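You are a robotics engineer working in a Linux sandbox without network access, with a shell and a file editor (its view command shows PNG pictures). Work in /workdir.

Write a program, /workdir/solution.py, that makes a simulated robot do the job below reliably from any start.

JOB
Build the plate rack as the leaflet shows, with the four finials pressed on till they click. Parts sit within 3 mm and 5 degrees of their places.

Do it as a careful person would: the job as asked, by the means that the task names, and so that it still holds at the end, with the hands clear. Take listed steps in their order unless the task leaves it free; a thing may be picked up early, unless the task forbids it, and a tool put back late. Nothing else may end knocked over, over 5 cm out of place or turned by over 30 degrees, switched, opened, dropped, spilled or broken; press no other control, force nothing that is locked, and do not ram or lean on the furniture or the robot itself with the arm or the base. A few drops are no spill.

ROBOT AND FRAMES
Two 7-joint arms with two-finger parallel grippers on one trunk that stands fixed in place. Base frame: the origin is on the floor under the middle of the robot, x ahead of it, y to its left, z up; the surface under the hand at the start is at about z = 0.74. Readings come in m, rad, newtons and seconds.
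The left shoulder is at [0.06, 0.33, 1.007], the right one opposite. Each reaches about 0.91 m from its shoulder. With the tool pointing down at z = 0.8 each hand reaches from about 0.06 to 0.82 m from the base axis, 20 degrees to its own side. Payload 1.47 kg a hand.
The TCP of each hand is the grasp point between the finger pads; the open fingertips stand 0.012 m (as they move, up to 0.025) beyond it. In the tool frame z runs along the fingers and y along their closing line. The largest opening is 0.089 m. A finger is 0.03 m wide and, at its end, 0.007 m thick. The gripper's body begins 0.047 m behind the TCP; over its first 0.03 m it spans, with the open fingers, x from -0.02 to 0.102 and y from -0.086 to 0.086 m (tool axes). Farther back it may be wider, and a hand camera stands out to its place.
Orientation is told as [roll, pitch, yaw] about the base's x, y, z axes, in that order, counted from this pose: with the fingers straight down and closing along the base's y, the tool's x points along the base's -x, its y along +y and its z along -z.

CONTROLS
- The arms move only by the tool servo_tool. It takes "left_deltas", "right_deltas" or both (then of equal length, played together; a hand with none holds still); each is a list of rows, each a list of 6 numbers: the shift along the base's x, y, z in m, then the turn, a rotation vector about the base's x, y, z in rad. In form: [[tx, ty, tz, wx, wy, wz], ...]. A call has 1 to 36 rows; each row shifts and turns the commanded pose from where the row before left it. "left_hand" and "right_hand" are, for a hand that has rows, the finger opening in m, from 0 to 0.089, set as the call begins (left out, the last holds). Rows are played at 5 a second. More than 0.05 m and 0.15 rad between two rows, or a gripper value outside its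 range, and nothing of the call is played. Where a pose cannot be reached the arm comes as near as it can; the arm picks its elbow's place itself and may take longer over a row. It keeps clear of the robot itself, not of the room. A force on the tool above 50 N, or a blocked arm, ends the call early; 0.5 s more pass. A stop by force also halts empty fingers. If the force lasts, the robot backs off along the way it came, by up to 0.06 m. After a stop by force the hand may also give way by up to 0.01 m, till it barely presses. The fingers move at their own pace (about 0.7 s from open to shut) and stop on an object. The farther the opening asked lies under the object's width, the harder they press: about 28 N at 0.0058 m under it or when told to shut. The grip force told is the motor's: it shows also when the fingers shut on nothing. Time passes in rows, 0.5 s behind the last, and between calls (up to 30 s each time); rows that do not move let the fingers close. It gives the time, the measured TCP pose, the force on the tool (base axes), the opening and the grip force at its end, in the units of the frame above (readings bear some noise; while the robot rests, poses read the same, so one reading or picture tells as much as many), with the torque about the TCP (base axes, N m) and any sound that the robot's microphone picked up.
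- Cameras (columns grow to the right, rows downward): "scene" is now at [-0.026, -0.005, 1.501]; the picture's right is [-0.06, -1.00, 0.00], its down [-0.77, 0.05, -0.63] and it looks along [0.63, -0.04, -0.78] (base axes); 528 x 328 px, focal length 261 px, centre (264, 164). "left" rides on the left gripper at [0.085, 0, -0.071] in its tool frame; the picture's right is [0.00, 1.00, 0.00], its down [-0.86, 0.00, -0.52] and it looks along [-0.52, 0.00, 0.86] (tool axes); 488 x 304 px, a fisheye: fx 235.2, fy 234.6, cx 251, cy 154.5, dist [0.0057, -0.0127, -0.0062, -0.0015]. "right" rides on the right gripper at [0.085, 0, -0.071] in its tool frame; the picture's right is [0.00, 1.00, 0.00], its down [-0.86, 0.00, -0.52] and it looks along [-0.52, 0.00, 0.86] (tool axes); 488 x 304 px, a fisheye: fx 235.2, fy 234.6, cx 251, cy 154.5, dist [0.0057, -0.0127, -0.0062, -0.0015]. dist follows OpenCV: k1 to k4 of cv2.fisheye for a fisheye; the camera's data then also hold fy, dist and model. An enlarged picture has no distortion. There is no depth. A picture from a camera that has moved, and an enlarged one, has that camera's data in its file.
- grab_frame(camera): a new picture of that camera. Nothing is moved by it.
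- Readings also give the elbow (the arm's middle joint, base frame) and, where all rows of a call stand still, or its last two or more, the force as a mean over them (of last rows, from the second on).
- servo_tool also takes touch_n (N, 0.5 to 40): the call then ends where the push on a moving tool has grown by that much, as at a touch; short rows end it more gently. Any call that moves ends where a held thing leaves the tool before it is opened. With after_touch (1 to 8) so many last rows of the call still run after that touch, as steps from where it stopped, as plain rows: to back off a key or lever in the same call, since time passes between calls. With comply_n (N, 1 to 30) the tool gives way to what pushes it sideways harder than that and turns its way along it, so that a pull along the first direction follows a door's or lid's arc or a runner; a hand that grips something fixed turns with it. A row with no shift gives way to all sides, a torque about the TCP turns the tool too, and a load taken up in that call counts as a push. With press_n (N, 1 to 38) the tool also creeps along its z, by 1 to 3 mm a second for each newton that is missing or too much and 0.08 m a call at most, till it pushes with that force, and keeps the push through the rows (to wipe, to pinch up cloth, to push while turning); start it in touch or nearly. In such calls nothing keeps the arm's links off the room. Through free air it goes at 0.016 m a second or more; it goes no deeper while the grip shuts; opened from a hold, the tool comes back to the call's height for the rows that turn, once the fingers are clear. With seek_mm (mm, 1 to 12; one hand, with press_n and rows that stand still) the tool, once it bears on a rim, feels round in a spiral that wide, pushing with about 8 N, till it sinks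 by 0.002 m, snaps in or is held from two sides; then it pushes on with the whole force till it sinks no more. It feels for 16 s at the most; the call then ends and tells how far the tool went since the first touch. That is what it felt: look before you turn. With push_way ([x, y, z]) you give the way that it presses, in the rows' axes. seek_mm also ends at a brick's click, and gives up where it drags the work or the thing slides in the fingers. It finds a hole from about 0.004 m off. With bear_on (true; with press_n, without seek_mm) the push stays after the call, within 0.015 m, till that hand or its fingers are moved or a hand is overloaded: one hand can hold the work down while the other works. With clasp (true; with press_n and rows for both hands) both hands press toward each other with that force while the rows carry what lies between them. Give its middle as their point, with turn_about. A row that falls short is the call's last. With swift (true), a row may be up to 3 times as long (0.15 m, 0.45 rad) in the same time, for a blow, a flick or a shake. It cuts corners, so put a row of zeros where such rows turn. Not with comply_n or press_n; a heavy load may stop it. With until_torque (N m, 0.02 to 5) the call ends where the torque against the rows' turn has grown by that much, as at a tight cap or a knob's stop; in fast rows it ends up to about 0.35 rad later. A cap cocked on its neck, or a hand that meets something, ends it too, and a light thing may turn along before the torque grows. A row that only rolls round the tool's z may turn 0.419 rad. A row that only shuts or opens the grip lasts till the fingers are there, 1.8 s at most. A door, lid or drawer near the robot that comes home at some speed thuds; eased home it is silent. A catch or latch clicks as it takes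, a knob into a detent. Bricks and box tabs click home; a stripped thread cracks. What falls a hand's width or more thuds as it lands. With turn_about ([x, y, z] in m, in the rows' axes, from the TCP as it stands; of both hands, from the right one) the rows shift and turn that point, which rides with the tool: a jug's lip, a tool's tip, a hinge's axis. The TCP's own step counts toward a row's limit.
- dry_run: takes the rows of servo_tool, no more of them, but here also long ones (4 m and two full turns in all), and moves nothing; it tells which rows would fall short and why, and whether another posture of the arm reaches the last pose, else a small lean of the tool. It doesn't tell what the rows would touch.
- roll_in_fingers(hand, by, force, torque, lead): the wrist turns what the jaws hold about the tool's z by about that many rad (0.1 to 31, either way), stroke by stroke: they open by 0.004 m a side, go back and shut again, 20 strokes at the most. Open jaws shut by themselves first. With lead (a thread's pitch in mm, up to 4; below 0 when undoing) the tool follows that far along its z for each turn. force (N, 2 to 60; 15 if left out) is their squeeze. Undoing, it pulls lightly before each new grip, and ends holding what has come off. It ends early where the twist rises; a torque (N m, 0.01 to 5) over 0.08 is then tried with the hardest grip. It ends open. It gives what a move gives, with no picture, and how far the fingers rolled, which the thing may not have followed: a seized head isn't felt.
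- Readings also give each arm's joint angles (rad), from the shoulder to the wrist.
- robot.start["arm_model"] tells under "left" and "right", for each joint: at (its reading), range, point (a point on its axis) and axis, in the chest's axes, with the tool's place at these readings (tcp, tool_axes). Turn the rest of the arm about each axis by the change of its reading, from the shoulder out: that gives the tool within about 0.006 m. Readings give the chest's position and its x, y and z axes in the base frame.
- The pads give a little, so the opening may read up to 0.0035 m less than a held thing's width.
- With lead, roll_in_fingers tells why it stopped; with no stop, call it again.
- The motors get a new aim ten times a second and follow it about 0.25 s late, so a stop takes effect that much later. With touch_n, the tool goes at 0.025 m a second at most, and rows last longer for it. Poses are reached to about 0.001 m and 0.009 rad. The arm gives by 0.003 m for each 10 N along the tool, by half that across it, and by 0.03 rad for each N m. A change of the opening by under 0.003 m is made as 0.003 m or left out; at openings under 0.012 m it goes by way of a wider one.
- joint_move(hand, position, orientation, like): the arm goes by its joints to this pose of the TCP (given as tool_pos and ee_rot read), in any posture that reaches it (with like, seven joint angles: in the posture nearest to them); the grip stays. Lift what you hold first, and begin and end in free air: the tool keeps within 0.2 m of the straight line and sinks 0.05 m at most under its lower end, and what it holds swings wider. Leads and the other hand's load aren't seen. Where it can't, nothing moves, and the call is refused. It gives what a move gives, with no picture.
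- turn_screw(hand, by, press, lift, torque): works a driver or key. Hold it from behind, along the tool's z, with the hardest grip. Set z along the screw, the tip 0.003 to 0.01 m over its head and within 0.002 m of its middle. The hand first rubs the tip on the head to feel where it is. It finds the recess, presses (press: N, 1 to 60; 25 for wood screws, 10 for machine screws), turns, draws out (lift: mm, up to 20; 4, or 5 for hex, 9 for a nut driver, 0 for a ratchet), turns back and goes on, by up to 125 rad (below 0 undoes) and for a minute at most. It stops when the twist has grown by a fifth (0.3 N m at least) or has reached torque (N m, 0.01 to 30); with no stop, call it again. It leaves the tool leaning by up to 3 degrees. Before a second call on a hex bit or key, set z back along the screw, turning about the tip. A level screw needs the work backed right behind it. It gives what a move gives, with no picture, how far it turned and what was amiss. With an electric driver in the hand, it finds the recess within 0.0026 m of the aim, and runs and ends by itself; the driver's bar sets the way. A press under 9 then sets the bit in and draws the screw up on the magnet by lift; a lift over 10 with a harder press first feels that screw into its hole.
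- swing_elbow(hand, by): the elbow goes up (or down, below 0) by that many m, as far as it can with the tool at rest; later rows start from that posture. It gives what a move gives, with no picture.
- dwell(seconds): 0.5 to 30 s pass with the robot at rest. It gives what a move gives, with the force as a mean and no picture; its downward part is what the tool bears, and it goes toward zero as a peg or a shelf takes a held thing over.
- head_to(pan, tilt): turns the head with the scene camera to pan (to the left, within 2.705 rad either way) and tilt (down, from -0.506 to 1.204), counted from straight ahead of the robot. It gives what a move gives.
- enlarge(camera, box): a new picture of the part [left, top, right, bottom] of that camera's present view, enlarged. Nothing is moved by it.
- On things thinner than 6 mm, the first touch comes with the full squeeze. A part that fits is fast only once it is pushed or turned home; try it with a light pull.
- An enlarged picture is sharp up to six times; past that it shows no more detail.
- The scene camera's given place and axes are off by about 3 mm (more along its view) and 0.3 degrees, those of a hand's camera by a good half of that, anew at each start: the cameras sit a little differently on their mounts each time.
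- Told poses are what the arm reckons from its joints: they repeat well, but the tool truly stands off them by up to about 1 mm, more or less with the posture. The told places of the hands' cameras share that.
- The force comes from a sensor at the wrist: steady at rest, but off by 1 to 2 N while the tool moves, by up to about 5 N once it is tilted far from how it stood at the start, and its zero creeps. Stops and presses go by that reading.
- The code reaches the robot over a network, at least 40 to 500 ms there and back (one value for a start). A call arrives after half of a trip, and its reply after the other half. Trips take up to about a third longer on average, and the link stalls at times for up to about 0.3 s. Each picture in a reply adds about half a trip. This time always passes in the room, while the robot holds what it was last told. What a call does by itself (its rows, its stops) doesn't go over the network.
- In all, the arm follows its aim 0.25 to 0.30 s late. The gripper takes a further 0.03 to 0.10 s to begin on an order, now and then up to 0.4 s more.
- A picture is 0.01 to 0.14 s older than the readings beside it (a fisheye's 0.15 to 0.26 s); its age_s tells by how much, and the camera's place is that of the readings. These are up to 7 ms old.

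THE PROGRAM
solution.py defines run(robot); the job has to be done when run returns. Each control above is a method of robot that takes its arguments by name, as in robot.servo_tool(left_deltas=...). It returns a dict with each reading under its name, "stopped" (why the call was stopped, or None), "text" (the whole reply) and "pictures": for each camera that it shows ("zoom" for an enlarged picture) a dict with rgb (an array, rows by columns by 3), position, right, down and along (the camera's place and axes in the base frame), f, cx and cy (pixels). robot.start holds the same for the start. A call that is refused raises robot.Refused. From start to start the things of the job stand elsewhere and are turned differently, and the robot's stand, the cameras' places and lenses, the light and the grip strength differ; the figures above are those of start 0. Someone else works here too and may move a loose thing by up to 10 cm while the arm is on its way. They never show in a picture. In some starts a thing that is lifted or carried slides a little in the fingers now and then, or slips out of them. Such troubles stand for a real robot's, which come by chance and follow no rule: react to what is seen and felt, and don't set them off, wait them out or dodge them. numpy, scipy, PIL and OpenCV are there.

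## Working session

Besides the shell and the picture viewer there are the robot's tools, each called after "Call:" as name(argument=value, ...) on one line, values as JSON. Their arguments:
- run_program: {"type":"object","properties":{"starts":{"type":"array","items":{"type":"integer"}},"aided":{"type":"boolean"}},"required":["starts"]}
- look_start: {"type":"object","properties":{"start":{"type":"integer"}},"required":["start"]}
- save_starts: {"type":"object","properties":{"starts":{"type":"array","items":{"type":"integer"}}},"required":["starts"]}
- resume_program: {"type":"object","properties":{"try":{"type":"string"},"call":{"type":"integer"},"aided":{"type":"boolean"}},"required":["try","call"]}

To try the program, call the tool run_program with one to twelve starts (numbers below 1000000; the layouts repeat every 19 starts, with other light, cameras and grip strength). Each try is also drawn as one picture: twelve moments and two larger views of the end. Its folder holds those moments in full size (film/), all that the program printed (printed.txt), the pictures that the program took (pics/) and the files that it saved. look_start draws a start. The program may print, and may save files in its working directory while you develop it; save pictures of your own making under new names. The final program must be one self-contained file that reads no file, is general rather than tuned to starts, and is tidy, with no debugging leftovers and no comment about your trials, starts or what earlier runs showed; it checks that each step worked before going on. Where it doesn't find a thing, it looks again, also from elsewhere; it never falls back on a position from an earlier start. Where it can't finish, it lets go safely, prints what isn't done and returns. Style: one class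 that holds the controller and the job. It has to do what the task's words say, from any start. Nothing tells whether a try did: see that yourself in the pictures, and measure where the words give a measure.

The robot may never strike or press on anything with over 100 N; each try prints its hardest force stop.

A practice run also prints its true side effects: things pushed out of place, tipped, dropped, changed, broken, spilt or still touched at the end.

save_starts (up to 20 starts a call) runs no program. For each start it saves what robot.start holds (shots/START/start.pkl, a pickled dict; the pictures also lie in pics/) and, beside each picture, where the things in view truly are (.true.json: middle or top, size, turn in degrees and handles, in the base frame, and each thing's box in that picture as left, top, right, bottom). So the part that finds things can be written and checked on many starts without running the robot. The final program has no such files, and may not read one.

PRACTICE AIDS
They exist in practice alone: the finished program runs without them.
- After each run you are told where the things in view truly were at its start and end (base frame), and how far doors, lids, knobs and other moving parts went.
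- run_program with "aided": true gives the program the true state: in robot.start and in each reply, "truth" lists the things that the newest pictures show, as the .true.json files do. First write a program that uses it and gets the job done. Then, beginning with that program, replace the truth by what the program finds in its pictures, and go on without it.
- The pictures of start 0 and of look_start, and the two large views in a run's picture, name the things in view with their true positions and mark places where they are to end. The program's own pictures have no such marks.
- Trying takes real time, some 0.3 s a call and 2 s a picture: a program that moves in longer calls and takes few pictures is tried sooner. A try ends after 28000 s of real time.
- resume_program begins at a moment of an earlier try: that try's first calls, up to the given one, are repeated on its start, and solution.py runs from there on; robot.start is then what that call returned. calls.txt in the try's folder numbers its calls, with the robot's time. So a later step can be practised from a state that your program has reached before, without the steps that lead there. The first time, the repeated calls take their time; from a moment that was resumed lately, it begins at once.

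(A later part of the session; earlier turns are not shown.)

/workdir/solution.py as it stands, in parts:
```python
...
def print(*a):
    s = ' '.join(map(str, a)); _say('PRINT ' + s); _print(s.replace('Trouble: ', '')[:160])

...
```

```bash
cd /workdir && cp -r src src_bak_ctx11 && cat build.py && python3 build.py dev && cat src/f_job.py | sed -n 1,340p
```

```text
import sys
s=''.join(open(f'src/{n}.py').read() for n in ('a_head','b_ctrl','c_fit','d_find','d_stray','e_plan','f_job'))
if len(sys.argv)>1:
    s+="\n_TRACE='survey calibrate make_room choose_site slide_base pick set_down shift_aside put_away dig_out poke lay_flat nudge nudge_way align insert add_part recover check_part check_seat tamp press_home sway_of find_seated finish straighten settle inspect scout hunt find_stray'.split()\n"+open('src/z_dev.py').read()
    for f in sys.argv[2:]: s+=open(f).read()
open('solution.py','w').write(s)
compile(s,'solution.py','exec')

    # ------------------------------------------------------------------ getting ready

    def vantage(self, hand, point, off, away=0.28, least_tilt=0.1):
        """A tool pose from which the hand's camera looks at a point, or None."""
        for tilt in np.arange(least_tilt, 1.2, 0.1):
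            tool = pose((0, 0, 0), tool_axes(bearing(hand, pose(point)) + off, tilt))
            eye = tool @ self.eye[hand]
            tool[:3, 3] = point - away * eye[:3, 2] - eye[:3, 3]
            if self.can_reach(hand, tool) and self.clearance(hand, tool, 0.089) > 0.025:
                return tool
        return None

    def calibrate(self):
        """Measures how the three cameras sit, from views of the base out of several directions."""
        base = self.base
        views = [self.look_at('scene', [base])]
        found = self.group([base], (0.004, 0.004, FIXED, FIXED, FIXED, 0.02))
        matches = self.fit(views, [found])
        for hand in ('right', 'left'):
            for offs in ((-1.0, -0.7, -0.4), (0.0,), (1.0, 0.7, 0.4)):
                tools = (self.vantage(hand, apply(base.pose, 0.022 * UP), off) for off in offs)
                tool = next((tool for tool in tools if tool is not None), None)
                if tool is None:
                    continue
                self.travel(hand, tool, grip=0.089)
                view = self.look_at(hand, [base])
                found = self.group([base], (0.005, 0.005, 0.003, 0.005, 0.005, 0.01))
                seen = self.fit([view], [found])
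                if found.quality < 0.6 or length(base.pose[:3, 3] - found.start[:3, 3]) > 0.015:
                    base.pose = found.start
                    raise RuntimeError('the base is not where it was seen')
                self.learn_colours(view)
                matches += seen
        base.pose = upright((*base.pose[:2, 3], TABLE), yaw_of(base.pose))
        found = self.group([base], (0.02, 0.02, 0.002, FIXED, FIXED, 0.05))
        mounts = dict(self.mount)
        for match in matches:
            match.group, match.trust = found, match.trust * (abs(match.miss) < 1.2) * 0.02
            match.view.pose = match.view.told @ twist(mounts[match.view.camera])
        for _ in range(4):
            self.adjust(matches, [found], mounts, MOUNT_DOUBT, np.inf)
        self.mount = mounts
        self.things = [base]
        self.table = base.pose[2, 3]

    def learn_colours(self, view):
        """Notes how the table and the base's wood look to a hand's camera."""
        tints = self.tints(view.rgb)
        spots = [(x, y, 0.022) for x in PITCHES for y in (-0.02, 0, 0.02)]
        wood = np.median(sample(tints, project(view, apply(self.base.pose, [spots]))[0])[0], 0)
        lit = tints[tints[..., 2] > wood[2] - 1.0]
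        table = np.median(lit[lit[:, 0] < np.percentile(lit[:, 0], 15) + 0.03], 0)
        self.palette.setdefault(view.camera, [table, wood[0] - table[0]])

    def make_room(self):
        """Slides the base to where both hands reach it, after clearing its way."""
        self.take_stock()
        self.site = self.choose_site()
        for part in self.all_of(*SLOTS, state='loose'):
            if self.in_the_way(part, part.pose, 0.018) or (
                    part.kind == 'finial' and not self.usable(part, part.pose)):
                self.shift_aside(part)
        shift = self.site[:3, 3] - self.base.pose[:3, 3]
        if length(shift) > 0.005:
            self.slide_base(shift)
        if length(self.site[:2, 3] - self.base.pose[:2, 3]) > 0.025:
            raise RuntimeError('the base did not slide to its site')
        self.site = self.base.pose

    def slide_base(self, shift):
        """Hooks the fingertips into the base's holes and tows it along the table."""
        stand, was = self.tow_pose(shift), self.base.pose
        if stand is None:
            raise RuntimeError('no hand gets at the base')
        hand, hooked = stand
        self.travel(hand, raised(hooked, 0.05), grip=TOW_OPENING)
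        views = [self.look_at(camera, [self.base], 0.02) for camera in (hand, 'scene')]
        if not self.refit(views, self.rack_group(0.004)):
            raise RuntimeError('the base is not where it was seen')
        hooked = self.base.pose @ inverse(was) @ hooked
        self.glide(hand, raised(hooked, 0.02), pace=0.012)
        if self.feel(hand, (raised(hooked, -0.004), 0.002), force=3.0) > 0.0075:
            raise RuntimeError('the fingers missed the holes of the base')
        self.move(hand, (raised(self.aim[hand], -0.001), 0.002))
        start = self.aim[hand]
        goal = pose(shift * (1 + 0.003 / length(shift))) @ start
        for _ in range(3):
            if self.feel(hand, (goal, 0.005), force=14.0) < 0.008:
                break
        moved = (self.tool(hand)[:3, 3] - start[:3, 3]) * (1, 1, 0)
        self.shift_group(self.rack_group(), np.r_[self.base.pose[:3, :3].T @ moved, 0, 0, 0])
        self.ease(hand)
        self.move(hand, (raised(self.aim[hand], 0.012), 0.004))
        self.glide(hand, self.drawn_in(hand, raised(self.aim[hand], 0.05)), pace=0.012)
        views = [self.look_at(camera, [self.base], 0.02) for camera in (hand, 'scene')]
        if not self.refit(views, self.rack_group(0.006)):
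            raise RuntimeError('the base did not follow the fingers')

    # ------------------------------------------------------------------ handling parts

    def pick(self, part, goal, plan, aside=False):
        """Checks a part from close by, takes it and lifts it."""
        for _ in range(3):
            hand, planned = plan.hand, self.levelled(part) @ plan.take
            self.travel(hand, raised(planned, 0.05), grip=plan.opening)
            self.check_part(hand, part)
            take = self.levelled(part) @ plan.take
            if apart(planned, take) < 0.006 and self.clearance(hand, take, plan.opening, [part]) > 0:
                break
            plan = self.plan(part, goal, aside)
            if plan is None:
                raise RuntimeError(f'a {part.kind} cannot be taken where it lies')
        else:
            raise RuntimeError(f'a {part.kind} does not hold still')
        self.move(hand, (raised(take, 0.04), 0.01))
        if self.feel(hand, (raised(take, 0.006), 0.005), (take, 0.002), force=3.5) > 0.003:
            self.shunned.append((hand, take))
            part.margin = 0.004
            raise RuntimeError(f'the fingers met something on their way to a {part.kind}')
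        if self.now['stopped']:
            self.move(hand, (raised(self.aim[hand], 0.0015), 0.002))
        self.set_grip(hand, 0.0)
        if abs(self.opening(hand) - plan.width) > 0.005:
            self.set_grip(hand, plan.opening)
            self.forget(part)
            raise RuntimeError(f'the fingers did not close on a {part.kind}')
        # Of the part's equivalent frames, the model keeps the one that is to meet the goal.
        part.pose, part.hand, part.width, part.slot = take @ plan.hold, hand, plan.width, None
        self.held, part.state, part.grip = part, 'held', self.centred(part, hand)
        part.margin = 0.0
        self.glide(hand, raised(self.aim[hand], 0.035), pace=0.012)

    def check_part(self, hand, part):
        """Measures a loose part from above."""
        views = [self.look_at(hand, [part], 0.03)]
        if part.kind in BOARDS or off_kilter(part):
            views.append(self.look_at('scene', [part], 0.03))
        if self.refit(views, self.loose_group(part)) is False:
            self.forget(part)
            raise RuntimeError(f'a {part.kind} is not where it was seen')

    def centred(self, part, hand):
        """A part's pose in the tool's frame once the jaws have closed on it."""
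        grip = inverse(self.tool(hand)) @ part.pose
        axis = grip[:3, 0 if part.kind in BOARDS else 2]
        square = Rotation.align_vectors([axis * (1, 0, 1)], [axis])[0].as_matrix()
        pads = pose(fingertip(part.width) * UP)
        grip = pads @ pose(rotation=square) @ inverse(pads) @ grip
        return pose((0, -solids(part.kind, grip)[0][0][1, 3], 0)) @ grip

    def set_down(self, spot):
        """Leaves the held part on the table and takes the hand off it."""
        part, hand = self.held, self.held.hand
        self.travel(hand, raised(spot @ inverse(part.grip), 0.025), slack=3)
        self.measure_hold(SURE_HOLD, SLID_HOLD)
        down = spot @ inverse(part.grip)
        self.travel(hand, raised(down, 0.02), slack=3)
        self.feel(hand, (raised(down, 0.008), 0.005), (raised(down, -0.006), 0.002), force=2.5)
        self.let_go(hand, part.width + 0.01)
        part.pose = spot
        part.pose = self.levelled(part)
        back = self.aim[hand] @ pose(-0.025 * UP)
        self.glide(hand, back, self.drawn_in(hand, raised(back, 0.03)), pace=0.012, slack=5)
        self.check_part(hand, part)

    def shift_aside(self, part, shun=None):
        """Moves a part to a free place from which it can be used. Returns if there was a way."""
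        if self.any_take(part):
            for spot in self.free_spots(part, shun):
                plan = self.plan(part, spot, aside=True)
                if plan and self.usable(part, spot):
                    self.pick(part, spot, plan, aside=True)
                    self.set_down(spot)
                    return True
        return False

    def put_away(self):
        """Leaves the held part on the nearest free place that its grip allows."""
        part = self.held
        grip = SimpleNamespace(pose=inverse(part.grip), width=part.width)
        for spot in self.free_spots(part):
            give = self.stance(part.hand, part, raised(spot, 0.005), grip, 0.03)
            if give:
                part.grip = inverse(give[1]) @ raised(spot, 0.005)
                return self.set_down(spot)
        raise RuntimeError(f'there is no free place for the {part.kind}')

    def dig_out(self, part):
        """Frees a part that no hand can take: moves a loose thing from beside it, or pushes it out."""
        known = self.things
        others = [thing for thing in known if thing.state in ('loose', 'stored') and thing is not part]
        self.things = [thing for thing in known if not any(thing is other for other in others)]
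        take = self.any_take(part)
        self.things = known

        def clear(points, margin):
            gaps = [min(distance(points, solid).min() for solid in solids(other.kind, other.pose))
                    for other in others]
            return any(gaps[k] < margin and self.shift_aside(others[k], centre_of(part))
                       for k in np.argsort(gaps)[:4])

        if take and clear(np.concatenate([apply(raised(take[1], h), self.hand_skin(take[2])[0])
                                          for h in (0, 0.03)]), 0.01):
            return
        if self.is_on_rack(part) and self.poke(part):
            return
        if not self.nudge(part) and not clear(self.part_skin(part.kind, part.pose), 0.07):
            raise RuntimeError(f'no hand gets at a {part.kind}')

    def poke(self, part):
        """Pushes a part inside the rack with a spare dowel. Returns if there was a way."""
        spares = self.all_of('dowel', state='loose') + self.all_of('dowel', state='stored')
        for spare in (spare for spare in spares if spare is not part and not off_kilter(spare)):
            goal = raised(self.base.pose, 0.025)
            plan = self.plan(spare, goal, aside=True)
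            if plan:
                self.pick(spare, goal, plan, aside=True)
                moved = self.nudge(part)
                self.put_away()
                return moved
        return False

    def nudge(self, part):
        """Pushes a part toward the open with the probe. Returns if there was a way."""
        way = self.nudge_way(part)
        if way:
            hand, tool, sink, stroke = way
            self.travel(hand, raised(tool, 0.012), grip=0.0)
            self.feel(hand, (raised(tool, -sink), 0.002), force=5.0)
            left = self.feel(hand, (pose(stroke) @ self.aim[hand], 0.005), force=7.0)
            self.move(hand, (pose(0.006 * (UP - unit(stroke))) @ self.aim[hand], 0.003))
            part.pose = pose(stroke - left * unit(stroke)) @ part.pose
            self.withdraw()
            self.forget(part)
        return way is not None

    def place_of(self, part):
        return self.base.pose @ pose(part.slot)

    def seating(self):
        """The tool pose that has the held part in its place."""
        return self.place_of(self.held) @ inverse(self.held.grip)

    def measure_hold(self, *doubts):
        """Fits the held part and the rack in the same pictures. Returns if both were found."""
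        part, hand = self.held, self.held.hand
        if part.kind in BOARDS:
            close = self.look_at(hand, [part])
        else:
            close = self.look(hand, corners((part.pose, np.array([0.06, 0.06, 0.001]), True)))
        views = [close, self.look_at('scene', self.rack() + [part], 0.0)]
        pads = self.tool(hand) @ pose((fingertip(part.width) - 0.005) * UP)
        for slide, swing, doubt, need in doubts:
            poses = [(thing, thing.pose) for thing in self.things]
            rack = self.rack_group(doubt)
            hold = self.group([part], (slide, 0.0004, slide, 0.004, swing, 0.004), pads)
            self.fit(views, [rack, hold])
            if (rack.quality > 0.5 or rack.count < 40) and (hold.quality >= need or hold.count < 12):
                part.grip = inverse(self.tool(hand)) @ part.pose
                return True
            for thing, frame in poses:
                thing.pose = frame
        return False

    def showing_pose(self, over):
        """A tool pose near another, at which the held part's foot is seen against the bare table."""
        part, hand = self.held, self.held.hand
        for away in (0.05, 0.07, 0.1, 0.14, 0.19):
            tools = [pose(away * turn(angle * UP)[:, 0]) @ over for angle in np.arange(12) * np.pi / 6]
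            for tool in sorted(tools, key=lambda tool: apart(tool, self.aim[hand])):
                foot, eye = (tool @ part.grip)[:3, 3], (tool @ self.eye[hand])[:3, 3]
                sight = foot + np.linspace(0, 0.2, 20)[:, None] * unit(foot - eye)
                if (self.can_reach(hand, tool) and self.gap(sight, skip=[part]) > 0.015
                        and self.clearance(hand, tool, part.width, [part]) > 0.01):
                    return tool
        return over

    def align(self):
        """Holds the part just over its slot. Returns the tool pose that seats it."""
        part, hand = self.held, self.held.hand
        above = ENTRY[part.kind] + 0.009

        def over(extra):
            if not reachable(hand, raised(self.seating(), above), 0.641):
                raise RuntimeError(f'the hand cannot hold the {part.kind} over its place')
            return raised(self.seating(), above + extra)

        def measure(*doubts):
            if not self.measure_hold(*doubts):
                raise RuntimeError(f'the {part.kind} in the hand and the rack cannot be made out')

        # A dowel's foot does not show against the rail, so its hold is measured beside the rack.
        for _ in range(4 * (part.kind == 'dowel')):
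            self.travel(hand, self.showing_pose(over(0.005)))
            measure(SHOWN_HOLD, SLID_HOLD)
            if lean_of(part.pose) < 0.03:
                break
        self.travel(hand, over(0.005))
        for _ in range(5):
            measure(*(KNOWN_HOLDS if part.kind == 'dowel' else (SURE_HOLD, SLID_HOLD)))
            level = self.tool(hand)[2, 3] - self.seating()[2, 3]
            off = untwist(inverse(self.tool(hand)) @ raised(self.seating(), level))
            if length(off[:3]) > 0.008 or length(off[3:]) > 0.06:
                self.travel(hand, over(0.005))
                continue
            self.glide(hand, over(0.0), pace=0.01)
            if length(off[:3]) < 0.004 and length(off[3:]) < 0.03:
                way = self.place_of(part)[:3, 3] - part.pose[:3, 3]
                return pose(self.tool(hand)[:3, 3] + way, self.seating()[:3, :3])
        raise RuntimeError(f'the {part.kind} does not come to rest over its place')

    def insert(self, slot):
        """Lowers the held part into its slot, lets it go there and presses it home."""
        part, hand = self.held, self.held.hand
        part.slot = slot
        for _ in range(4):
            seated = self.align()
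            over = self.aim[hand]
            lifts = np.arange(0, ENTRY[part.kind], 0.0005)
            early = next((lift for lift in lifts
                          if self.clearance(hand, raised(seated, lift), part.width, [part]) > 0.0012), None)
            if early is None:
                raise RuntimeError(f'the fingers are in the way of the {part.kind}')
            if self.lower(seated, early):
                break
            self.glide(hand, over, pace=0.008)
        else:
            raise RuntimeError(f'the {part.kind} does not go into its place')
        self.let_go(hand, part.width + 0.009)
        proud = (ENTRY['dowel'] - 0.003) * (part.kind == 'dowel')
        part.pose, part.state = raised(self.place_of(part), proud), 'started'
        # The hand rises until the fingers could shut over the part.
        for lift in np.arange(0.025, 0.2, 0.005):
            clear = self.drawn_in(hand, raised(self.aim[hand], lift))
            if self.clearance(hand, clear, 0.0) > 0.006:
                break
        self.move(hand, (raised(self.aim[hand], 0.008), 0.004), (clear, 0.015))
        if part.kind == 'dowel' or (part.kind == 'finial' and not self.clicked):
            self.press_home(part)
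```

```bash
cd /workdir && sed -n 340,660p src/f_job.py
```

```text
            self.press_home(part)
        self.check_seat(part)

    def height_of(self, part):
        """How far the highest end of a part stands over its place."""
        place = self.place_of(part)
        ends = [(x, 0, 0) for x in (PITCHES[0], PITCHES[-1])] if part.kind in BOARDS else [(0, 0, 0)]
        return abs(apply(part.pose, ends)[:, 2] - place[2, 3]).max()

    def check_seat(self, part):
        """Counts a part as built if the pictures show it in its place."""
        views = [self.look_at(camera, [part], 0.04) for camera in (self.working, 'scene')]
        self.refit(views, self.rack_group(0.001))
        doubt = FIXED if part.kind == 'dowel' else 0.003
        allowed = 0.005 if part.kind == 'finial' and self.clicked else 0.003
        if self.refit(views, self.seat_group(part, doubt), 0.4) is False or self.height_of(part) > allowed:
            raise RuntimeError(f'the {part.kind} does not sit in its place')
        part.pose, part.state = self.place_of(part), 'built'

    def finish(self, part):
        """Looks again at a part whose seating went wrong, and presses it home if it is in its slot."""
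        views = self.scout(centre_of(part), 0.17 if part.kind in BOARDS else 0.1)
        doubt = 0.015 if part.kind == 'dowel' else 0.005
        if not self.refit(views, self.seat_group(part, doubt), 0.6):
            return self.forget(part)
        if part.kind in BOARDS and self.height_of(part) > 0.003:
            part.state = 'loose'
            return None
        if part.kind in TURNED:
            part.drag = 30.0
            self.press_home(part)
        part.pose, part.state = self.place_of(part), 'built'
        return None

    def press_home(self, part):
        """Presses a turned part into its place. A dowel pauses on its way, to be steered."""
        for leave in (0.055, 0.019):
            if part.kind == 'dowel' and self.height_of(part) > leave + 0.006:
                self.tamp(part, leave)
        for _ in range(4):
            self.tamp(part)
            short = part.pose[2, 3] - self.place_of(part)[2, 3]
            if short < 0.0025 or (part.kind == 'finial' and self.clicked):
                return
            if part.kind != 'dowel' or not 0.009 < short < 0.018:
                break
            part.drag = min(part.drag + 5, 30)
            self.straighten(part)
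        raise RuntimeError(f'the {part.kind} does not go down')

    def sway_of(self, part):
        """How far the top of a dowel that hangs in the rail stands off the axis of its holes."""
        views = [self.look_at(camera, [part], 0.04) for camera in (self.working, 'scene')]
        self.refit(views, self.rack_group(0.001))
        hinge, hanging = raised(self.place_of(part), 0.107), part.pose
        self.refit(views, self.group([part], (0.0003, 0.0003, 0.002, 0.03, 0.03, FIXED), hinge), 0.55)
        lean, part.pose = axis_of(part) * (1, 1, 0), hanging
        sway = lean * (self.height_of(part) + 0.008)
        return sway * (0.0005 < length(sway) < 0.004)

    def straighten(self, part):
        """Pinches a dowel's top from two sides, so that its foot swings over the base's hole."""
        for spin in (-2, 2):
            tools = ((hand, twins('dowel', part.pose, bearing(hand, part.pose))[spin] @ grip.pose)
                     for grip in grips('dowel') if grip.usual for hand in SIDE)
            for hand, tool in tools:
                if reachable(hand, raised(tool, 0.03)) and self.clearance(hand, tool, 0.02, [part]) > 0:
                    self.travel(hand, raised(tool, 0.03), grip=0.02)
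                    self.feel(hand, (tool, 0.004), force=3.0)
                    self.set_grip(hand, 0.0)
                    self.set_grip(hand, 0.02)
                    self.glide(hand, raised(tool, 0.03), pace=0.01)
                    break

    def lower(self, seated, early):
        """Feels the held part onto the rack and pushes it down. Returns if it has gone in."""
        part, hand = self.held, self.held.hand
        entry, free = ENTRY[part.kind], self.force(hand)

        def depth():
            return seated[2, 3] + entry - self.tool(hand)[2, 3]

        legs = [(raised(seated, entry + 0.005), 0.004), (raised(seated, entry - 0.005), 0.002)]
        if part.kind in ('post', 'rail', 'strip'):
            legs += [(raised(seated, early + 0.004), 0.005), (raised(seated, early - 0.003), 0.002)]
        self.clicked = False
        self.feel(hand, *legs, force=4.0)
        if part.kind == 'finial':
            self.push(hand, raised(seated, -0.003), 17, free)
            self.ease(hand)
            return depth() > 0.002
        # Only a part that a light push has got into the mouth of its hole may be pushed hard.
        if depth() < 0.004:
            self.push(hand, raised(seated, entry - 0.005), 5, free)
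        if part.kind == 'dowel':
            # A dowel that has entered is never drawn back, for it would carry the rail off.
            if depth() < 0.0005 and not self.has_caught_rail():
                return False
            self.push(hand, raised(seated, entry - 0.013), 27, free)
            self.push(hand, raised(seated, early), 8, free, 0.024)
        elif (0.0013 if part.kind == 'post' else 0.004) < depth() < entry - early - 0.002:
            self.push(hand, raised(seated, early), 16, free)
        self.ease(hand)
        return part.kind == 'dowel' or depth() > entry - early - 0.003

    def has_caught_rail(self):
        """Lifts the held dowel a little, looks if the rail comes along, and lowers it again."""
        hand, touching = self.held.hand, self.tool(self.held.hand)
        rail = next(rail for rail in self.all_of('rail') if rail.slot[1] == self.held.slot[1])
        self.move(hand, (raised(touching, 0.006), 0.002), rest=2)
        views = [self.look_at(camera, [rail]) for camera in (hand, 'scene')]
        stayed = self.refit(views, self.seat_group(rail, 0.005)) and self.height_of(rail) < 0.003
        rail.pose = self.place_of(rail)
        self.feel(hand, (touching, 0.002))
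        return not stayed

    def push(self, hand, goal, force, free, stride=0.005):
        """Pushes straight down to a goal, till it clicks or needs more than that force."""
        sunk = 0.0
        for _ in range(36):
            tool, load = self.tool(hand), self.force(hand) - free
            left = tool[2, 3] - goal[2, 3]
            if left < 0.0008 or load[2] > force or self.clicked:
                return
            # The arm gives sideways under load; this keeps the fingertips on their line.
            wanted = pose(0.0003 * load * (1, 1, 0)) @ raised(goal, left)
            straight = wanted @ inverse(tool) @ self.aim[hand]
            step = min(left + 0.0005, max(2 * sunk, 0.003), stride)
            if self.move(hand, (squared(raised(straight, -step)), max(0.002, step / 5))):
                return
            sunk = tool[2, 3] - self.tool(hand)[2, 3]

    def ease(self, hand):
        """Takes the push off the tool without moving it."""
        if length(self.tool(hand)[:3, 3] - self.aim[hand][:3, 3]) > 0.002:
            self.move(hand, (self.tool(hand), 0.004))

    def tamp(self, part, leave=0.0):
        """Presses on a part's top with the shut fingers until it is that much over its place."""
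        place = self.place_of(part)
        top = apply(place, (TURNED[part.kind][-1, 1] + leave) * UP)
        proud = max(part.pose[2, 3] - place[2, 3] - leave, 0.0)
        ways = sorted(itertools.product(SIDE, (0, 0.1, 0.2, 0.35, 0.5, 0.65), (0, -0.6, 0.6)),
                      key=lambda way: way[1] + 0.6 * (way[0] != self.working))
        for hand, tilt, off in ways:
            axes = tool_axes(bearing(hand, place) + off, tilt)
            edge = -0.0135 if tilt and part.kind == 'dowel' else 0.0
            down = pose(top - axes @ (edge, 0, fingertip(0)), axes)
            over = raised(down, proud + 0.006)
            if (self.can_reach(hand, over) and stretch(hand, over) < 0.62
                    and self.clearance(hand, raised(down, 0.004), 0.0, [part]) > 0.002):
                break
        else:
            raise RuntimeError(f'no hand can press on the {part.kind}')
        self.travel(hand, over, grip=0.0)
        sway = self.sway_of(part) if part.kind == 'dowel' and proud + leave < 0.08 else np.zeros(3)
        free, self.clicked = self.force(hand), False
        self.feel(hand, (down, 0.004), force=3.0)
        down = raised(self.tool(hand), down[2, 3] - self.tool(hand)[2, 3])
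        limit = 40 if leave else part.drag + 10
        # The fingers take the top along once it slides under them.
        if sway.any():
            self.push(hand, raised(self.tool(hand), -0.0018), limit, free)
        # The last press aims well past the seat, so that it ends on the full force or on a click.
        beyond, stride = (0.0, 0.012) if leave else (0.006, 0.005)
        self.push(hand, pose(-sway) @ raised(down, -beyond), limit, free, stride)
        if leave:
            part.drag = np.clip(self.force(hand)[2] - free[2], 10, 30)
        short = self.tool(hand)[2, 3] - down[2, 3]
        self.ease(hand)
        self.move(hand, (raised(down, 0.012 + short), 0.006))
        part.pose = raised(self.place_of(part), leave + short)

    # ------------------------------------------------------------------ the job

    def open_slots(self, kind):
        filled = [part.slot for part in self.all_of(kind, state='built')]
        return [slot for slot in SLOTS[kind] if slot not in filled]

    def best_way(self, part):
        """The cheapest plan that takes a part, as it lies, to an open slot: (plan, slot) or None."""
        askew = abs(roll_of(part.pose)) > 0.2 if part.kind in BOARDS else off_kilter(part)
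        if askew and part.kind not in ('post', 'dowel'):
            return None
        slots = sorted(self.open_slots(part.kind), key=lambda slot: (slot[1], slot[0]))
        ways = ((self.plan(part, self.base.pose @ pose(slot)), slot) for slot in slots)
        ways = (way for way in ways if way[0])
        if part.kind == 'finial':
            return min(ways, key=lambda way: way[0].cost, default=None)
        return next(ways, None)

    def add_part(self, kind):
        """Takes the handiest part of a kind to an open slot, or does what that needs first."""
        if self.held is not None:
            return self.insert(self.held.slot)
        self.take_stock()
        for part in self.all_of(*SLOTS, state='started'):
            return self.finish(part)
        if length(self.site[:2, 3] - self.base.pose[:2, 3]) > 0.025:
            return self.make_room()
        self.site = self.base.pose

        def rank(part):
            if kind in ('post', 'dowel'):
                return not self.is_on_rack(part), part.state == 'stored', part.pose[:2, 3] @ (1, 0.2)
            way = self.best_way(part)
            return not self.is_on_rack(part), way[0].cost if way else np.inf

        parts = sorted((part for part in self.all_of(kind) if part.state != 'built'), key=rank)
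        if not parts:
            self.lost.discard(kind)
            raise RuntimeError(f'a {kind} is nowhere to be seen')
        for part in parts:
            way = self.best_way(part)
            if way:
                self.pick(part, self.base.pose @ pose(way[1]), way[0])
                return self.insert(way[1])
            if self.shift_aside(part):
                return None
            if self.is_on_rack(part):
                break
        return self.dig_out(parts[0])

    def withdraw(self):
        """Frees the working hand and takes it up, over anything that may stand about unseen."""
        hand = self.working
        if hand is None:
            return
        self.aim[hand] = self.tool(hand)
        if self.held is None and 0.003 < self.opening(hand) < 0.03:
            self.set_grip(hand, self.opening(hand) + 0.004)
        rise = max(self.table + HEADROOM - self.aim[hand][2, 3], 0.03)
        high = self.drawn_in(hand, raised(self.aim[hand], rise))
        try:
            way = self.route(hand, high)
        except RuntimeError:
            back = self.aim[hand] @ pose(-0.1 * UP)
            self.feel(hand, (back, 0.005), (raised(back, high[2, 3] - back[2, 3]), 0.005), force=6.0)
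        else:
            self.move(hand, *[(step, 0.012) for step in way], rest=2)
        self.aim[hand] = self.tool(hand)

    def recover(self):
        """Looks at the table anew after a failed step. A held part gets one more try."""
        self.withdraw()
        self.survey()
        if self.held is not None and (self.held.slot is None or self.unrest):
            self.put_away()

    def persist(self, step, tries=6):
        """Does a step; if it fails, recovers and does it again, in ever more varied ways."""
        for attempt in range(tries):
            self.unrest = 0.4 * max(0, attempt - 1)
            try:
                if attempt:
                    self.recover()
                return step()
            except self.troubles as trouble:
                print(f'Trouble: {trouble}.')
        raise RuntimeError('the same step failed again and again')

    def get_ready(self):
        if self.base is None:
            self.survey()
        self.calibrate()

    def assemble(self):
        for kind, slots in SLOTS.items():
            for _ in range(2 * len(slots) + 16):
                if self.open_slots(kind):
                    self.persist(lambda: self.add_part(kind))
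            if self.open_slots(kind):
                raise RuntimeError(f'a {kind} cannot be brought to its place')
        self.use(None)

    def lay_down(self):
        """Lowers a held part straight down until it rests, and lets go of it."""
        if self.held is not None:
            hand, start = self.held.hand, self.aim[self.held.hand]
            fall = lowest(self.held.kind, self.held.pose) - self.table
            self.feel(hand, (raised(start, -fall - 0.005), 0.005), force=3.0)
            self.let_go(hand, self.held.width + 0.01)
            self.move(hand, (start, 0.012))

    def give_up(self, trouble):
        """Tells what is left to do, and ends with empty hands at the sides."""
        left = ', '.join(f'{kind} x {len(self.open_slots(kind))}' for kind in SLOTS if self.open_slots(kind))
        print(f'The rack is not finished: {trouble}. Still to be fitted: {left or "nothing"}.')
        self.unrest = 1.0
        for step in (self.recover, self.lay_down, lambda: self.use(None)):
            try:
                step()
            except self.troubles as more:
                print(f'Trouble: {more}.')

    def build(self):
        try:
            for hand in ('right', 'left'):
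                self.unfold(hand)
            self.call('head_to', pan=0.0, tilt=0.87)
            self.call('dwell', seconds=0.5)
            for step in (self.get_ready, self.survey, self.make_room):
                self.persist(step)
            self.assemble()
            print('The rack is built.')
        except self.troubles as trouble:
            self.give_up(trouble)


def run(robot):
    RackBuilder(robot).build()
```

```bash
cd /workdir && ls runs | tail -3 && grep -c "_TRACE" solution.py && grep -c "inject" solution.py; wc -l solution.py; diff -rq src src_bak_ctx11
```

```text
028_start139
029_start136
029_start8
2
0
2582 solution.py
```

Call:
run_program(starts=[140,141,142,143,144,145,146,147,148,149], aided=true)

```text
start 140: the simulator could not run this start; take another

start 141: the simulator could not run this start; take another

start 142: the simulator could not run this start; take another

start 143: the simulator could not run this start; take another

start 144: the simulator could not run this start; take another

start 145: the simulator could not run this start; take another

start 146: the simulator could not run this start; take another

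start 147: the simulator could not run this start; take another

start 148: the simulator could not run this start; take another

start 149: the simulator could not run this start; take another
```

```bash
cd /workdir && ls runs | tail -4 && free -m && df -h /workdir /tmp | cat && ps aux --sort=-rss | head -8 && python3 -c "import ast;ast.parse(open('solution.py').read());print('ok')"
```

```text
028_start138
028_start139
029_start136
029_start8
               total        used        free      shared  buff/cache   available
Mem:            3984         281        3762          13         129        3703
Swap:              0           0           0
Filesystem      Size  Used Avail Use% Mounted on
/dev/vda        252G  5.4G   76G   7% /
/dev/vda        252G  5.4G   76G   7% /
USER       PID %CPU %MEM    VSZ   RSS TTY      STAT START   TIME COMMAND
root         1  0.3  0.3  66028 13640 ?        S<Ll 02:52   0:29 /process_api --firecracker-init --addr 0.0.0.0:2024 --max-ws-buffer-size 32768 --block-local-connections --log-vsock-port 5002 --control-vsock-port 5001 --listen-vsock-port 2024 --tcp-readiness-only --auth-required
agent     2616  0.0  0.1   5748  4736 ?        Ss   02:56   0:00 bash /dev/fd/3
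agent     3633  0.0  0.1   7112  4240 ?        R    05:07   0:00 ps aux --sort=-rss
agent     3634  0.0  0.0   7696  3288 ?        S    05:07   0:00 head -8
agent     3624  0.0  0.0   5748  2928 ?        S    05:07   0:00 bash /dev/fd/3
agent     3625  0.0  0.0   5488  2376 ?        S    05:07   0:00 bash /dev/fd/3
ok
```

Call:
look_start(start=140)

```text
time: 0.0
left_tool_pos: [0.4113, 0.275, 1.0481]
left_ee_rot: [-0.002, -0.002, 0.002]
left_ft_force: [0.0, 0.0, 0.0]
left_wrist_torque: [0.0, 0.0, 0.0]
left_opening: 0.0888
left_finger_force: 0.0
left_joint angles: [0.983, -0.555, -0.642, 2.204, -0.325, 1.407, -2.67]
left_elbow: [0.0201, 0.4461, 1.2781]
right_tool_pos: [0.4543, -0.0878, 1.0003]
right_ee_rot: [0.0, 0.0, 0.0]
right_ft_force: [0.0, 0.0, 0.0]
right_wrist_torque: [0.0, 0.0, 0.0]
right_opening: 0.0888
right_finger_force: 0.1
right_joint angles: [0.45, -0.044, 0.098, 1.993, 0.005, 1.19, -2.595]
right_elbow: [0.0931, -0.3079, 1.302]
chest position: [-0.0001, 0.0001, 1.0069]
chest axes: [[1.0, 0.0004, 0.0], [-0.0004, 1.0, 0.0], [0.0, 0.0, 1.0]]
head pan, tilt: [0.113, 0.925]
pictures: runs/031_start140/pics/000_scene.png, runs/031_start140/pics/000_right.png, runs/031_start140/pics/000_left.png
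```

Call:
run_program(starts=[140], aided=true)

```text
start 140: the program ran to its end; ended at 1488 s after 1033 calls; force stops 0; side effects: none; picture: runs/032_start140/film.png
truly, at the start (base frame, m): plate rack base middle [0.6, 0.065, 0.751], turned 94.0 degrees; corner post middle [0.603, 0.469, 0.818], turned -90.0 degrees; corner post middle [0.603, 0.423, 0.818], turned -90.0 degrees; corner post middle [0.603, 0.377, 0.818], turned -90.0 degrees; corner post middle [0.603, 0.331, 0.818], turned -90.0 degrees; dowel middle [0.555, 0.469, 0.804], turned -90.0 degrees; dowel middle [0.555, 0.423, 0.804], turned -90.0 degrees; dowel middle [0.555, 0.377, 0.804], turned -90.0 degrees; dowel middle [0.555, 0.331, 0.804], turned -90.0 degrees; dowel middle [0.507, 0.469, 0.804], turned -90.0 degrees; dowel middle [0.507, 0.423, 0.804], turned -90.0 degrees; dowel middle [0.507, 0.377, 0.804], turned -90.0 degrees; dowel middle [0.507, 0.331, 0.804], turned -90.0 degrees; drilled top rail middle [0.615, -0.123, 0.76], turned 0.0 degrees; walnut cap strip middle [0.612, -0.242, 0.756], turned 2.0 degrees; drilled top rail middle [0.615, -0.181, 0.76], turned 0.0 degrees
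truly, at the end (base frame, m): plate rack base middle [0.601, 0.065, 0.751], turned 94.0 degrees; corner post middle [0.543, 0.186, 0.814], turned -120.0 degrees; corner post middle [0.561, -0.064, 0.814], turned -139.0 degrees; corner post middle [0.643, 0.193, 0.814], turned -108.0 degrees; corner post middle [0.66, -0.057, 0.814], turned -134.0 degrees; dowel middle [0.547, 0.136, 0.805], turned -125.0 degrees; dowel middle [0.55, 0.086, 0.805], turned -127.0 degrees; dowel middle [0.554, 0.036, 0.805], turned -131.0 degrees; dowel middle [0.557, -0.014, 0.805], turned -125.0 degrees; dowel middle [0.646, 0.143, 0.805], turned -122.0 degrees; dowel middle [0.649, 0.093, 0.805], turned -123.0 degrees; dowel middle [0.653, 0.043, 0.805], turned -123.0 degrees; dowel middle [0.657, -0.007, 0.805], turned -119.0 degrees; drilled top rail middle [0.552, 0.061, 0.855], turned 94.0 degrees; walnut cap strip middle [0.552, 0.061, 0.867], turned 94.0 degrees; drilled top rail middle [0.652, 0.068, 0.855], turned 94.0 degrees
the post in the hand and the rack cannot be made out.
the post in the hand and the rack cannot be made out.
a post slipped out of the fingers.
The rack is built.
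real 2268 cpu 144 MB 350
```

```bash
cd /workdir && ls runs/032_start140 && grep -c "SOUND heard: snap" runs/032_start140/trace.txt; grep -n "SOUND\|cannot be made\|slipped" runs/032_start140/trace.txt | cut -c1-200; cat src/z_dev.py | head -110; cat ev.sh
```

```text
calls.txt
film
film.png
fs0082.pkl
fs0089.pkl
fs0096.pkl
fs0103.pkl
fs0125.pkl
fs0132.pkl
fs0139.pkl
fs0146.pkl
fs0153.pkl
fs0161.pkl
ov001.jpg
ov002.jpg
ov003.jpg
ov004.jpg
ov005.jpg
ov006.jpg
ov007.jpg
ov008.jpg
ov009.jpg
ov010.jpg
ov011.jpg
ov012.jpg
ov013.jpg
ov014.jpg
ov015.jpg
ov016.jpg
ov017.jpg
ov018.jpg
ov019.jpg
ov020.jpg
ov021.jpg
ov022.jpg
ov023.jpg
ov024.jpg
ov025.jpg
ov026.jpg
ov027.jpg
ov028.jpg
ov029.jpg
ov030.jpg
ov031.jpg
ov032.jpg
ov033.jpg
ov034.jpg
ov035.jpg
ov036.jpg
ov037.jpg
ov038.jpg
ov039.jpg
ov040.jpg
ov041.jpg
ov042.jpg
ov043.jpg
ov044.jpg
ov045.jpg
ov046.jpg
ov047.jpg
ov048.jpg
ov049.jpg
ov050.jpg
ov051.jpg
ov052.jpg
ov053.jpg
ov054.jpg
ov055.jpg
ov056.jpg
ov057.jpg
ov058.jpg
ov059.jpg
ov060.jpg
ov061.jpg
ov062.jpg
ov063.jpg
ov064.jpg
ov065.jpg
ov066.jpg
ov067.jpg
ov068.jpg
ov069.jpg
ov070.jpg
ov071.jpg
ov072.jpg
ov073.jpg
ov074.jpg
ov075.jpg
ov076.jpg
ov077.jpg
ov078.jpg
ov079.jpg
ov080.jpg
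ov081.jpg
ov082.jpg
ov083.jpg
ov084.jpg
ov085.jpg
ov086.jpg
ov087.jpg
ov088.jpg
ov089.jpg
ov090.jpg
ov091.jpg
ov092.jpg
ov093.jpg
ov094.jpg
ov095.jpg
ov096.jpg
ov097.jpg
ov098.jpg
ov099.jpg
ov100.jpg
ov101.jpg
ov102.jpg
ov103.jpg
ov104.jpg
ov105.jpg
ov106.jpg
ov107.jpg
ov108.jpg
ov109.jpg
ov110.jpg
ov111.jpg
ov112.jpg
ov113.jpg
ov114.jpg
ov115.jpg
ov116.jpg
ov117.jpg
ov118.jpg
ov119.jpg
ov120.jpg
ov121.jpg
ov122.jpg
ov123.jpg
ov124.jpg
ov125.jpg
ov126.jpg
ov127.jpg
ov128.jpg
ov129.jpg
ov130.jpg
ov131.jpg
ov132.jpg
ov133.jpg
ov134.jpg
ov135.jpg
ov136.jpg
ov137.jpg
ov138.jpg
ov139.jpg
ov140.jpg
ov141.jpg
ov142.jpg
ov143.jpg
ov144.jpg
ov145.jpg
ov146.jpg
ov147.jpg
ov148.jpg
ov149.jpg
ov150.jpg
ov151.jpg
ov152.jpg
ov153.jpg
ov154.jpg
ov155.jpg
ov156.jpg
ov157.jpg
ov158.jpg
ov159.jpg
ov160.jpg
ov161.jpg
ov162.jpg
ov163.jpg
ov164.jpg
ov165.jpg
ov166.jpg
ov167.jpg
ov168.jpg
ov169.jpg
ov170.jpg
ov171.jpg
ov172.jpg
ov173.jpg
ov174.jpg
ov175.jpg
ov176.jpg
ov177.jpg
ov178.jpg
ov179.jpg
ov180.jpg
ov181.jpg
ov182.jpg
ov183.jpg
ov184.jpg
ov185.jpg
ov186.jpg
ov187.jpg
ov188.jpg
ov189.jpg
ov190.jpg
ov191.jpg
ov192.jpg
ov193.jpg
ov194.jpg
ov195.jpg
ov196.jpg
ov197.jpg
ov198.jpg
ov199.jpg
ov200.jpg
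ov201.jpg
ov202.jpg
ov203.jpg
ov204.jpg
ov205.jpg
ov206.jpg
ov207.jpg
ov208.jpg
ov209.jpg
ov210.jpg
ov211.jpg
ov212.jpg
ov213.jpg
ov214.jpg
ov215.jpg
ov216.jpg
ov217.jpg
ov218.jpg
ov219.jpg
ov220.jpg
ov221.jpg
ov222.jpg
ov223.jpg
ov224.jpg
ov225.jpg
ov226.jpg
ov227.jpg
ov228.jpg
ov229.jpg
ov230.jpg
ov231.jpg
ov232.jpg
ov233.jpg
ov234.jpg
ov235.jpg
ov236.jpg
ov237.jpg
ov238.jpg
ov239.jpg
ov240.jpg
ov241.jpg
ov242.jpg
ov243.jpg
ov244.jpg
ov245.jpg
ov246.jpg
ov247.jpg
ov248.jpg
ov249.jpg
ov250.jpg
ov251.jpg
ov252.jpg
ov253.jpg
ov254.jpg
ov255.jpg
ov256.jpg
ov257.jpg
ov258.jpg
ov259.jpg
ov260.jpg
ov261.jpg
ov262.jpg
ov263.jpg
ov264.jpg
pics
printed.txt
solution.py
st035.pkl
st045.pkl
st054.pkl
st058.pkl
st075.pkl
st1000.pkl
st110.pkl
st119.pkl
st177.pkl
st192.pkl
st207.pkl
st222.pkl
st242.pkl
st259.pkl
st333.pkl
st418.pkl
st490.pkl
st576.pkl
st646.pkl
st714.pkl
st798.pkl
st882.pkl
st899.pkl
st920.pkl
st937.pkl
st957.pkl
st979.pkl
trace.txt
4
123:PRINT Trouble: the post in the hand and the rack cannot be made out.
149:PRINT Trouble: the post in the hand and the rack cannot be made out.
289:PRINT Trouble: a post slipped out of the fingers.
1581:    SOUND heard: snap
1611:    SOUND heard: snap
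1639:    SOUND heard: snap
1682:        SOUND heard: snap


# ---- development tracing (not part of the final program)
import time as _time, traceback as _tb, os as _os, pickle as _pk
np.set_printoptions(precision=4, suppress=True, linewidth=200)
_log = open('trace.txt', 'w', buffering=1)
_depth = [0]; _PICKLE = True
_npic = [0]
def _f(a):
    if isinstance(a, SimpleNamespace):
        if hasattr(a, 'kind'): return f"{a.kind}@{_f(a.pose)}"
        if hasattr(a, 'take'): return f"plan({a.hand} c={a.cost:.2f} o={a.opening:.3f} w={a.width:.3f} take={_f(a.take)})"
        return 'ns'
    if isinstance(a, np.ndarray) and a.shape == (4, 4):
        p = ' '.join(f'{x:.4f}' for x in a[:3, 3])
        if a[2, 2] < -0.05: return f"[{p} h{np.degrees(heading_of(a)):.1f} t{np.degrees(np.arctan2(a[2,0],-a[2,2])):.1f}]"
        return f"[{p} y{np.degrees(yaw_of(a)):.1f} l{np.degrees(lean_of(a)):.1f}]"
    if isinstance(a, (float, np.floating)): return f'{a:.4f}'
    if isinstance(a, (tuple, list)): return '(' + ','.join(map(_f, a)) + ')'
    return str(a) if isinstance(a, (str, int, np.ndarray, type(None))) else type(a).__name__
def _say(s): _log.write('  ' * _depth[0] + s + '\n')
def _trace(name):
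    old = getattr(RackBuilder, name)
    def new(self, *a, **k):
        _say(f"{name} {' '.join(map(_f, a))} t={self.now['time']:.0f}")
        if name in ("add_part", "recover") and _depth[0] == 0 and _PICKLE:
            _pk.dump({k: v for k, v in self.__dict__.items() if k not in ('robot', 'skins')}, open(f'st{_ncall[0]:03d}.pkl', 'wb'))
        _depth[0] += 1
        try: r = old(self, *a, **k)
        finally: _depth[0] -= 1
        if r is not None: _say(f'  ={_f(r)}')
        if name in ('survey', 'calibrate'):
            _say('  things ' + ' '.join(_f(t) for t in self.things if t.state == 'loose' or t.kind in ('base', 'holder')))
        if name == 'calibrate': _say(f"  table {self.table:.4f} mounts { {c: (m * 1000).round(1).tolist() for c, m in self.mount.items()} }")
        return r
    setattr(RackBuilder, name, new)
for _n in _TRACE:
    if hasattr(RackBuilder, _n): _trace(_n)
_call = RackBuilder.call
_ncall = [0]
def _call2(self, control, **k):
    r = _call(self, control, **k)
    h = 'left' if 'left_deltas' in k else 'right' if 'right_deltas' in k else None
    if h:
        extra = [l for l in r['text'].split('\n') if any(w in l for w in ('reach', 'click', 'thud', 'ound'))]
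        _say(f"#{_ncall[0]} {h[0]} n{len(k[h + '_deltas'])} {'T%.1f' % k['touch_n'] if 'touch_n' in k else ''} {_f(self.tool(h))} F{self.force(h)} o{self.opening(h)} j{np.round(self.now[h + '_joint angles'][:5], 1).tolist()} {(r['stopped'] or '').replace('stopped in row','STOP').replace(' hand): the force on the tool changed by as much as was asked','touch').split(';')[0]} {' '.join(extra)[:200]}")
    return r
RackBuilder.call = _call2
_fit = RackBuilder.fit
def _fit2(self, views, groups, *a, **k):
    ms = _fit(self, views, groups, *a, **k)
    tag = ''
    if len(views) <= 3:
        ims = []
        for v in views:
            im = np.clip(v.rgb, 0, 255).astype(np.uint8).copy()
            for m in ms:
                if m.view is v:
                    for u, ok in zip(project(v, apply(m.group.frame, m.local))[0], m.trust * (abs(m.miss) < 1.2)):
                        cv2.circle(im, (int(u[0] * 16), int(u[1] * 16)), 14, (0, 0, 255) if ok > 0.5 else (255, 0, 0), -1, cv2.LINE_AA, 4)
            ims.append(np.pad(im, ((0, 488 - im.shape[0]), (0, 0), (0, 0))))
        _npic[0] += 1; tag = f'ov{_npic[0]:03d}'
        cv2.imwrite(tag + '.jpg', np.hstack(ims)[..., ::-1], [cv2.IMWRITE_JPEG_QUALITY, 88])
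    _say(f"fit {tag} " + ' | '.join(f"{g.things[0].kind} q{g.quality:.2f} n{g.count} d{(untwist(inverse(g.start) @ g.frame) * 1000).round(1)}" for g in groups))
    return ms
RackBuilder.fit = _fit2
_stray = RackBuilder.find_stray
def _stray2(self, views, *a):
    if _PICKLE:
        vs = [SimpleNamespace(**{**vars(v), 'maps': {}, 'rgb': np.clip(v.rgb + .5, 0, 255).astype(np.uint8)}) for v in views]
        _pk.dump((vs, a, _seen, {k: v for k, v in self.__dict__.items() if k not in ('robot', 'skins', 'top', 'lens', 'now', 'bare')}), open(f'fs{_ncall[0]:04d}.pkl', 'wb'))
    return _stray(self, views, *a)
RackBuilder.find_stray = _stray2
_seen = []
_words = set()
def _truth(t):
    m = np.array(t.get('centre') or (0, 0, 0), float)
    if not any(n == t.get('name') and length(m - p) < 0.003 and abs(t['tilt'] - a) < 2 for n, p, a in _seen):
        _seen.append((t.get('name'), m, t['tilt']))
        _say(f"TRUTH {t['name'].split()[-1]} {m} y{t['yaw']:.0f} t{t['tilt']} {t['foot_top_z']}")
class _Robot:
    def __init__(s, r): s._r = r; s.start = r.start; s.Refused = r.Refused
    def __getattr__(s, n):
        f = getattr(s._r, n)
        def g(**k):
            _ncall[0] += 1
            r = f(**k)
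            for i, t in enumerate(r.get('truth') or []):
                _truth(t)
            for l in r.get('text', '').split('\n'):
                if 'heard' in l: _say('SOUND ' + l)
                w = l.split(':')[0]
                if w not in _words and len(w) < 40: _words.add(w); _say('WORD ' + l[:150])
            return r
        return g
_run = run
def run(robot):
    t = _time.time()
    try: _run(_Robot(robot))
    except Exception:
        _say(_tb.format_exc()); print(_tb.format_exc()[-160:])
    print('real', round(_time.time() - t), 'cpu', round(_time.process_time()), 'MB', __import__('resource').getrusage(0).ru_maxrss // 1024)
_print = print
def print(*a):
    s = ' '.join(map(str, a)); _say('PRINT ' + s); _print(s.replace('Trouble: ', '')[:160])
#!/bin/bash
# ev.sh run from-pattern nth lines : event-level trace (no moves, no fits)
f=runs/$1/trace.txt
n=$(grep -n "$2" $f | sed -n ${3:-1}p | cut -d: -f1)
tail -n +$n $f | grep -v "^ *fit  \|^ *fit ov\|^ *#\|^ *=\[\|^ *=(\|WORD\|  things\|^ *survey\|^ *add_part\|=True\|^ *scout\|^ *find_stray\|^ *check_part\|^ *align" | sed -E "s/^ +/ /; s/0\.([0-9]{3})[0-9]/.\1/g; s/ +/ /g; s/TRUTH/T/; s/take=\[[^]]*\]//; s/ t=[0-9]+//" | head -${4:-20} | cut -c1-${5:-130}
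```

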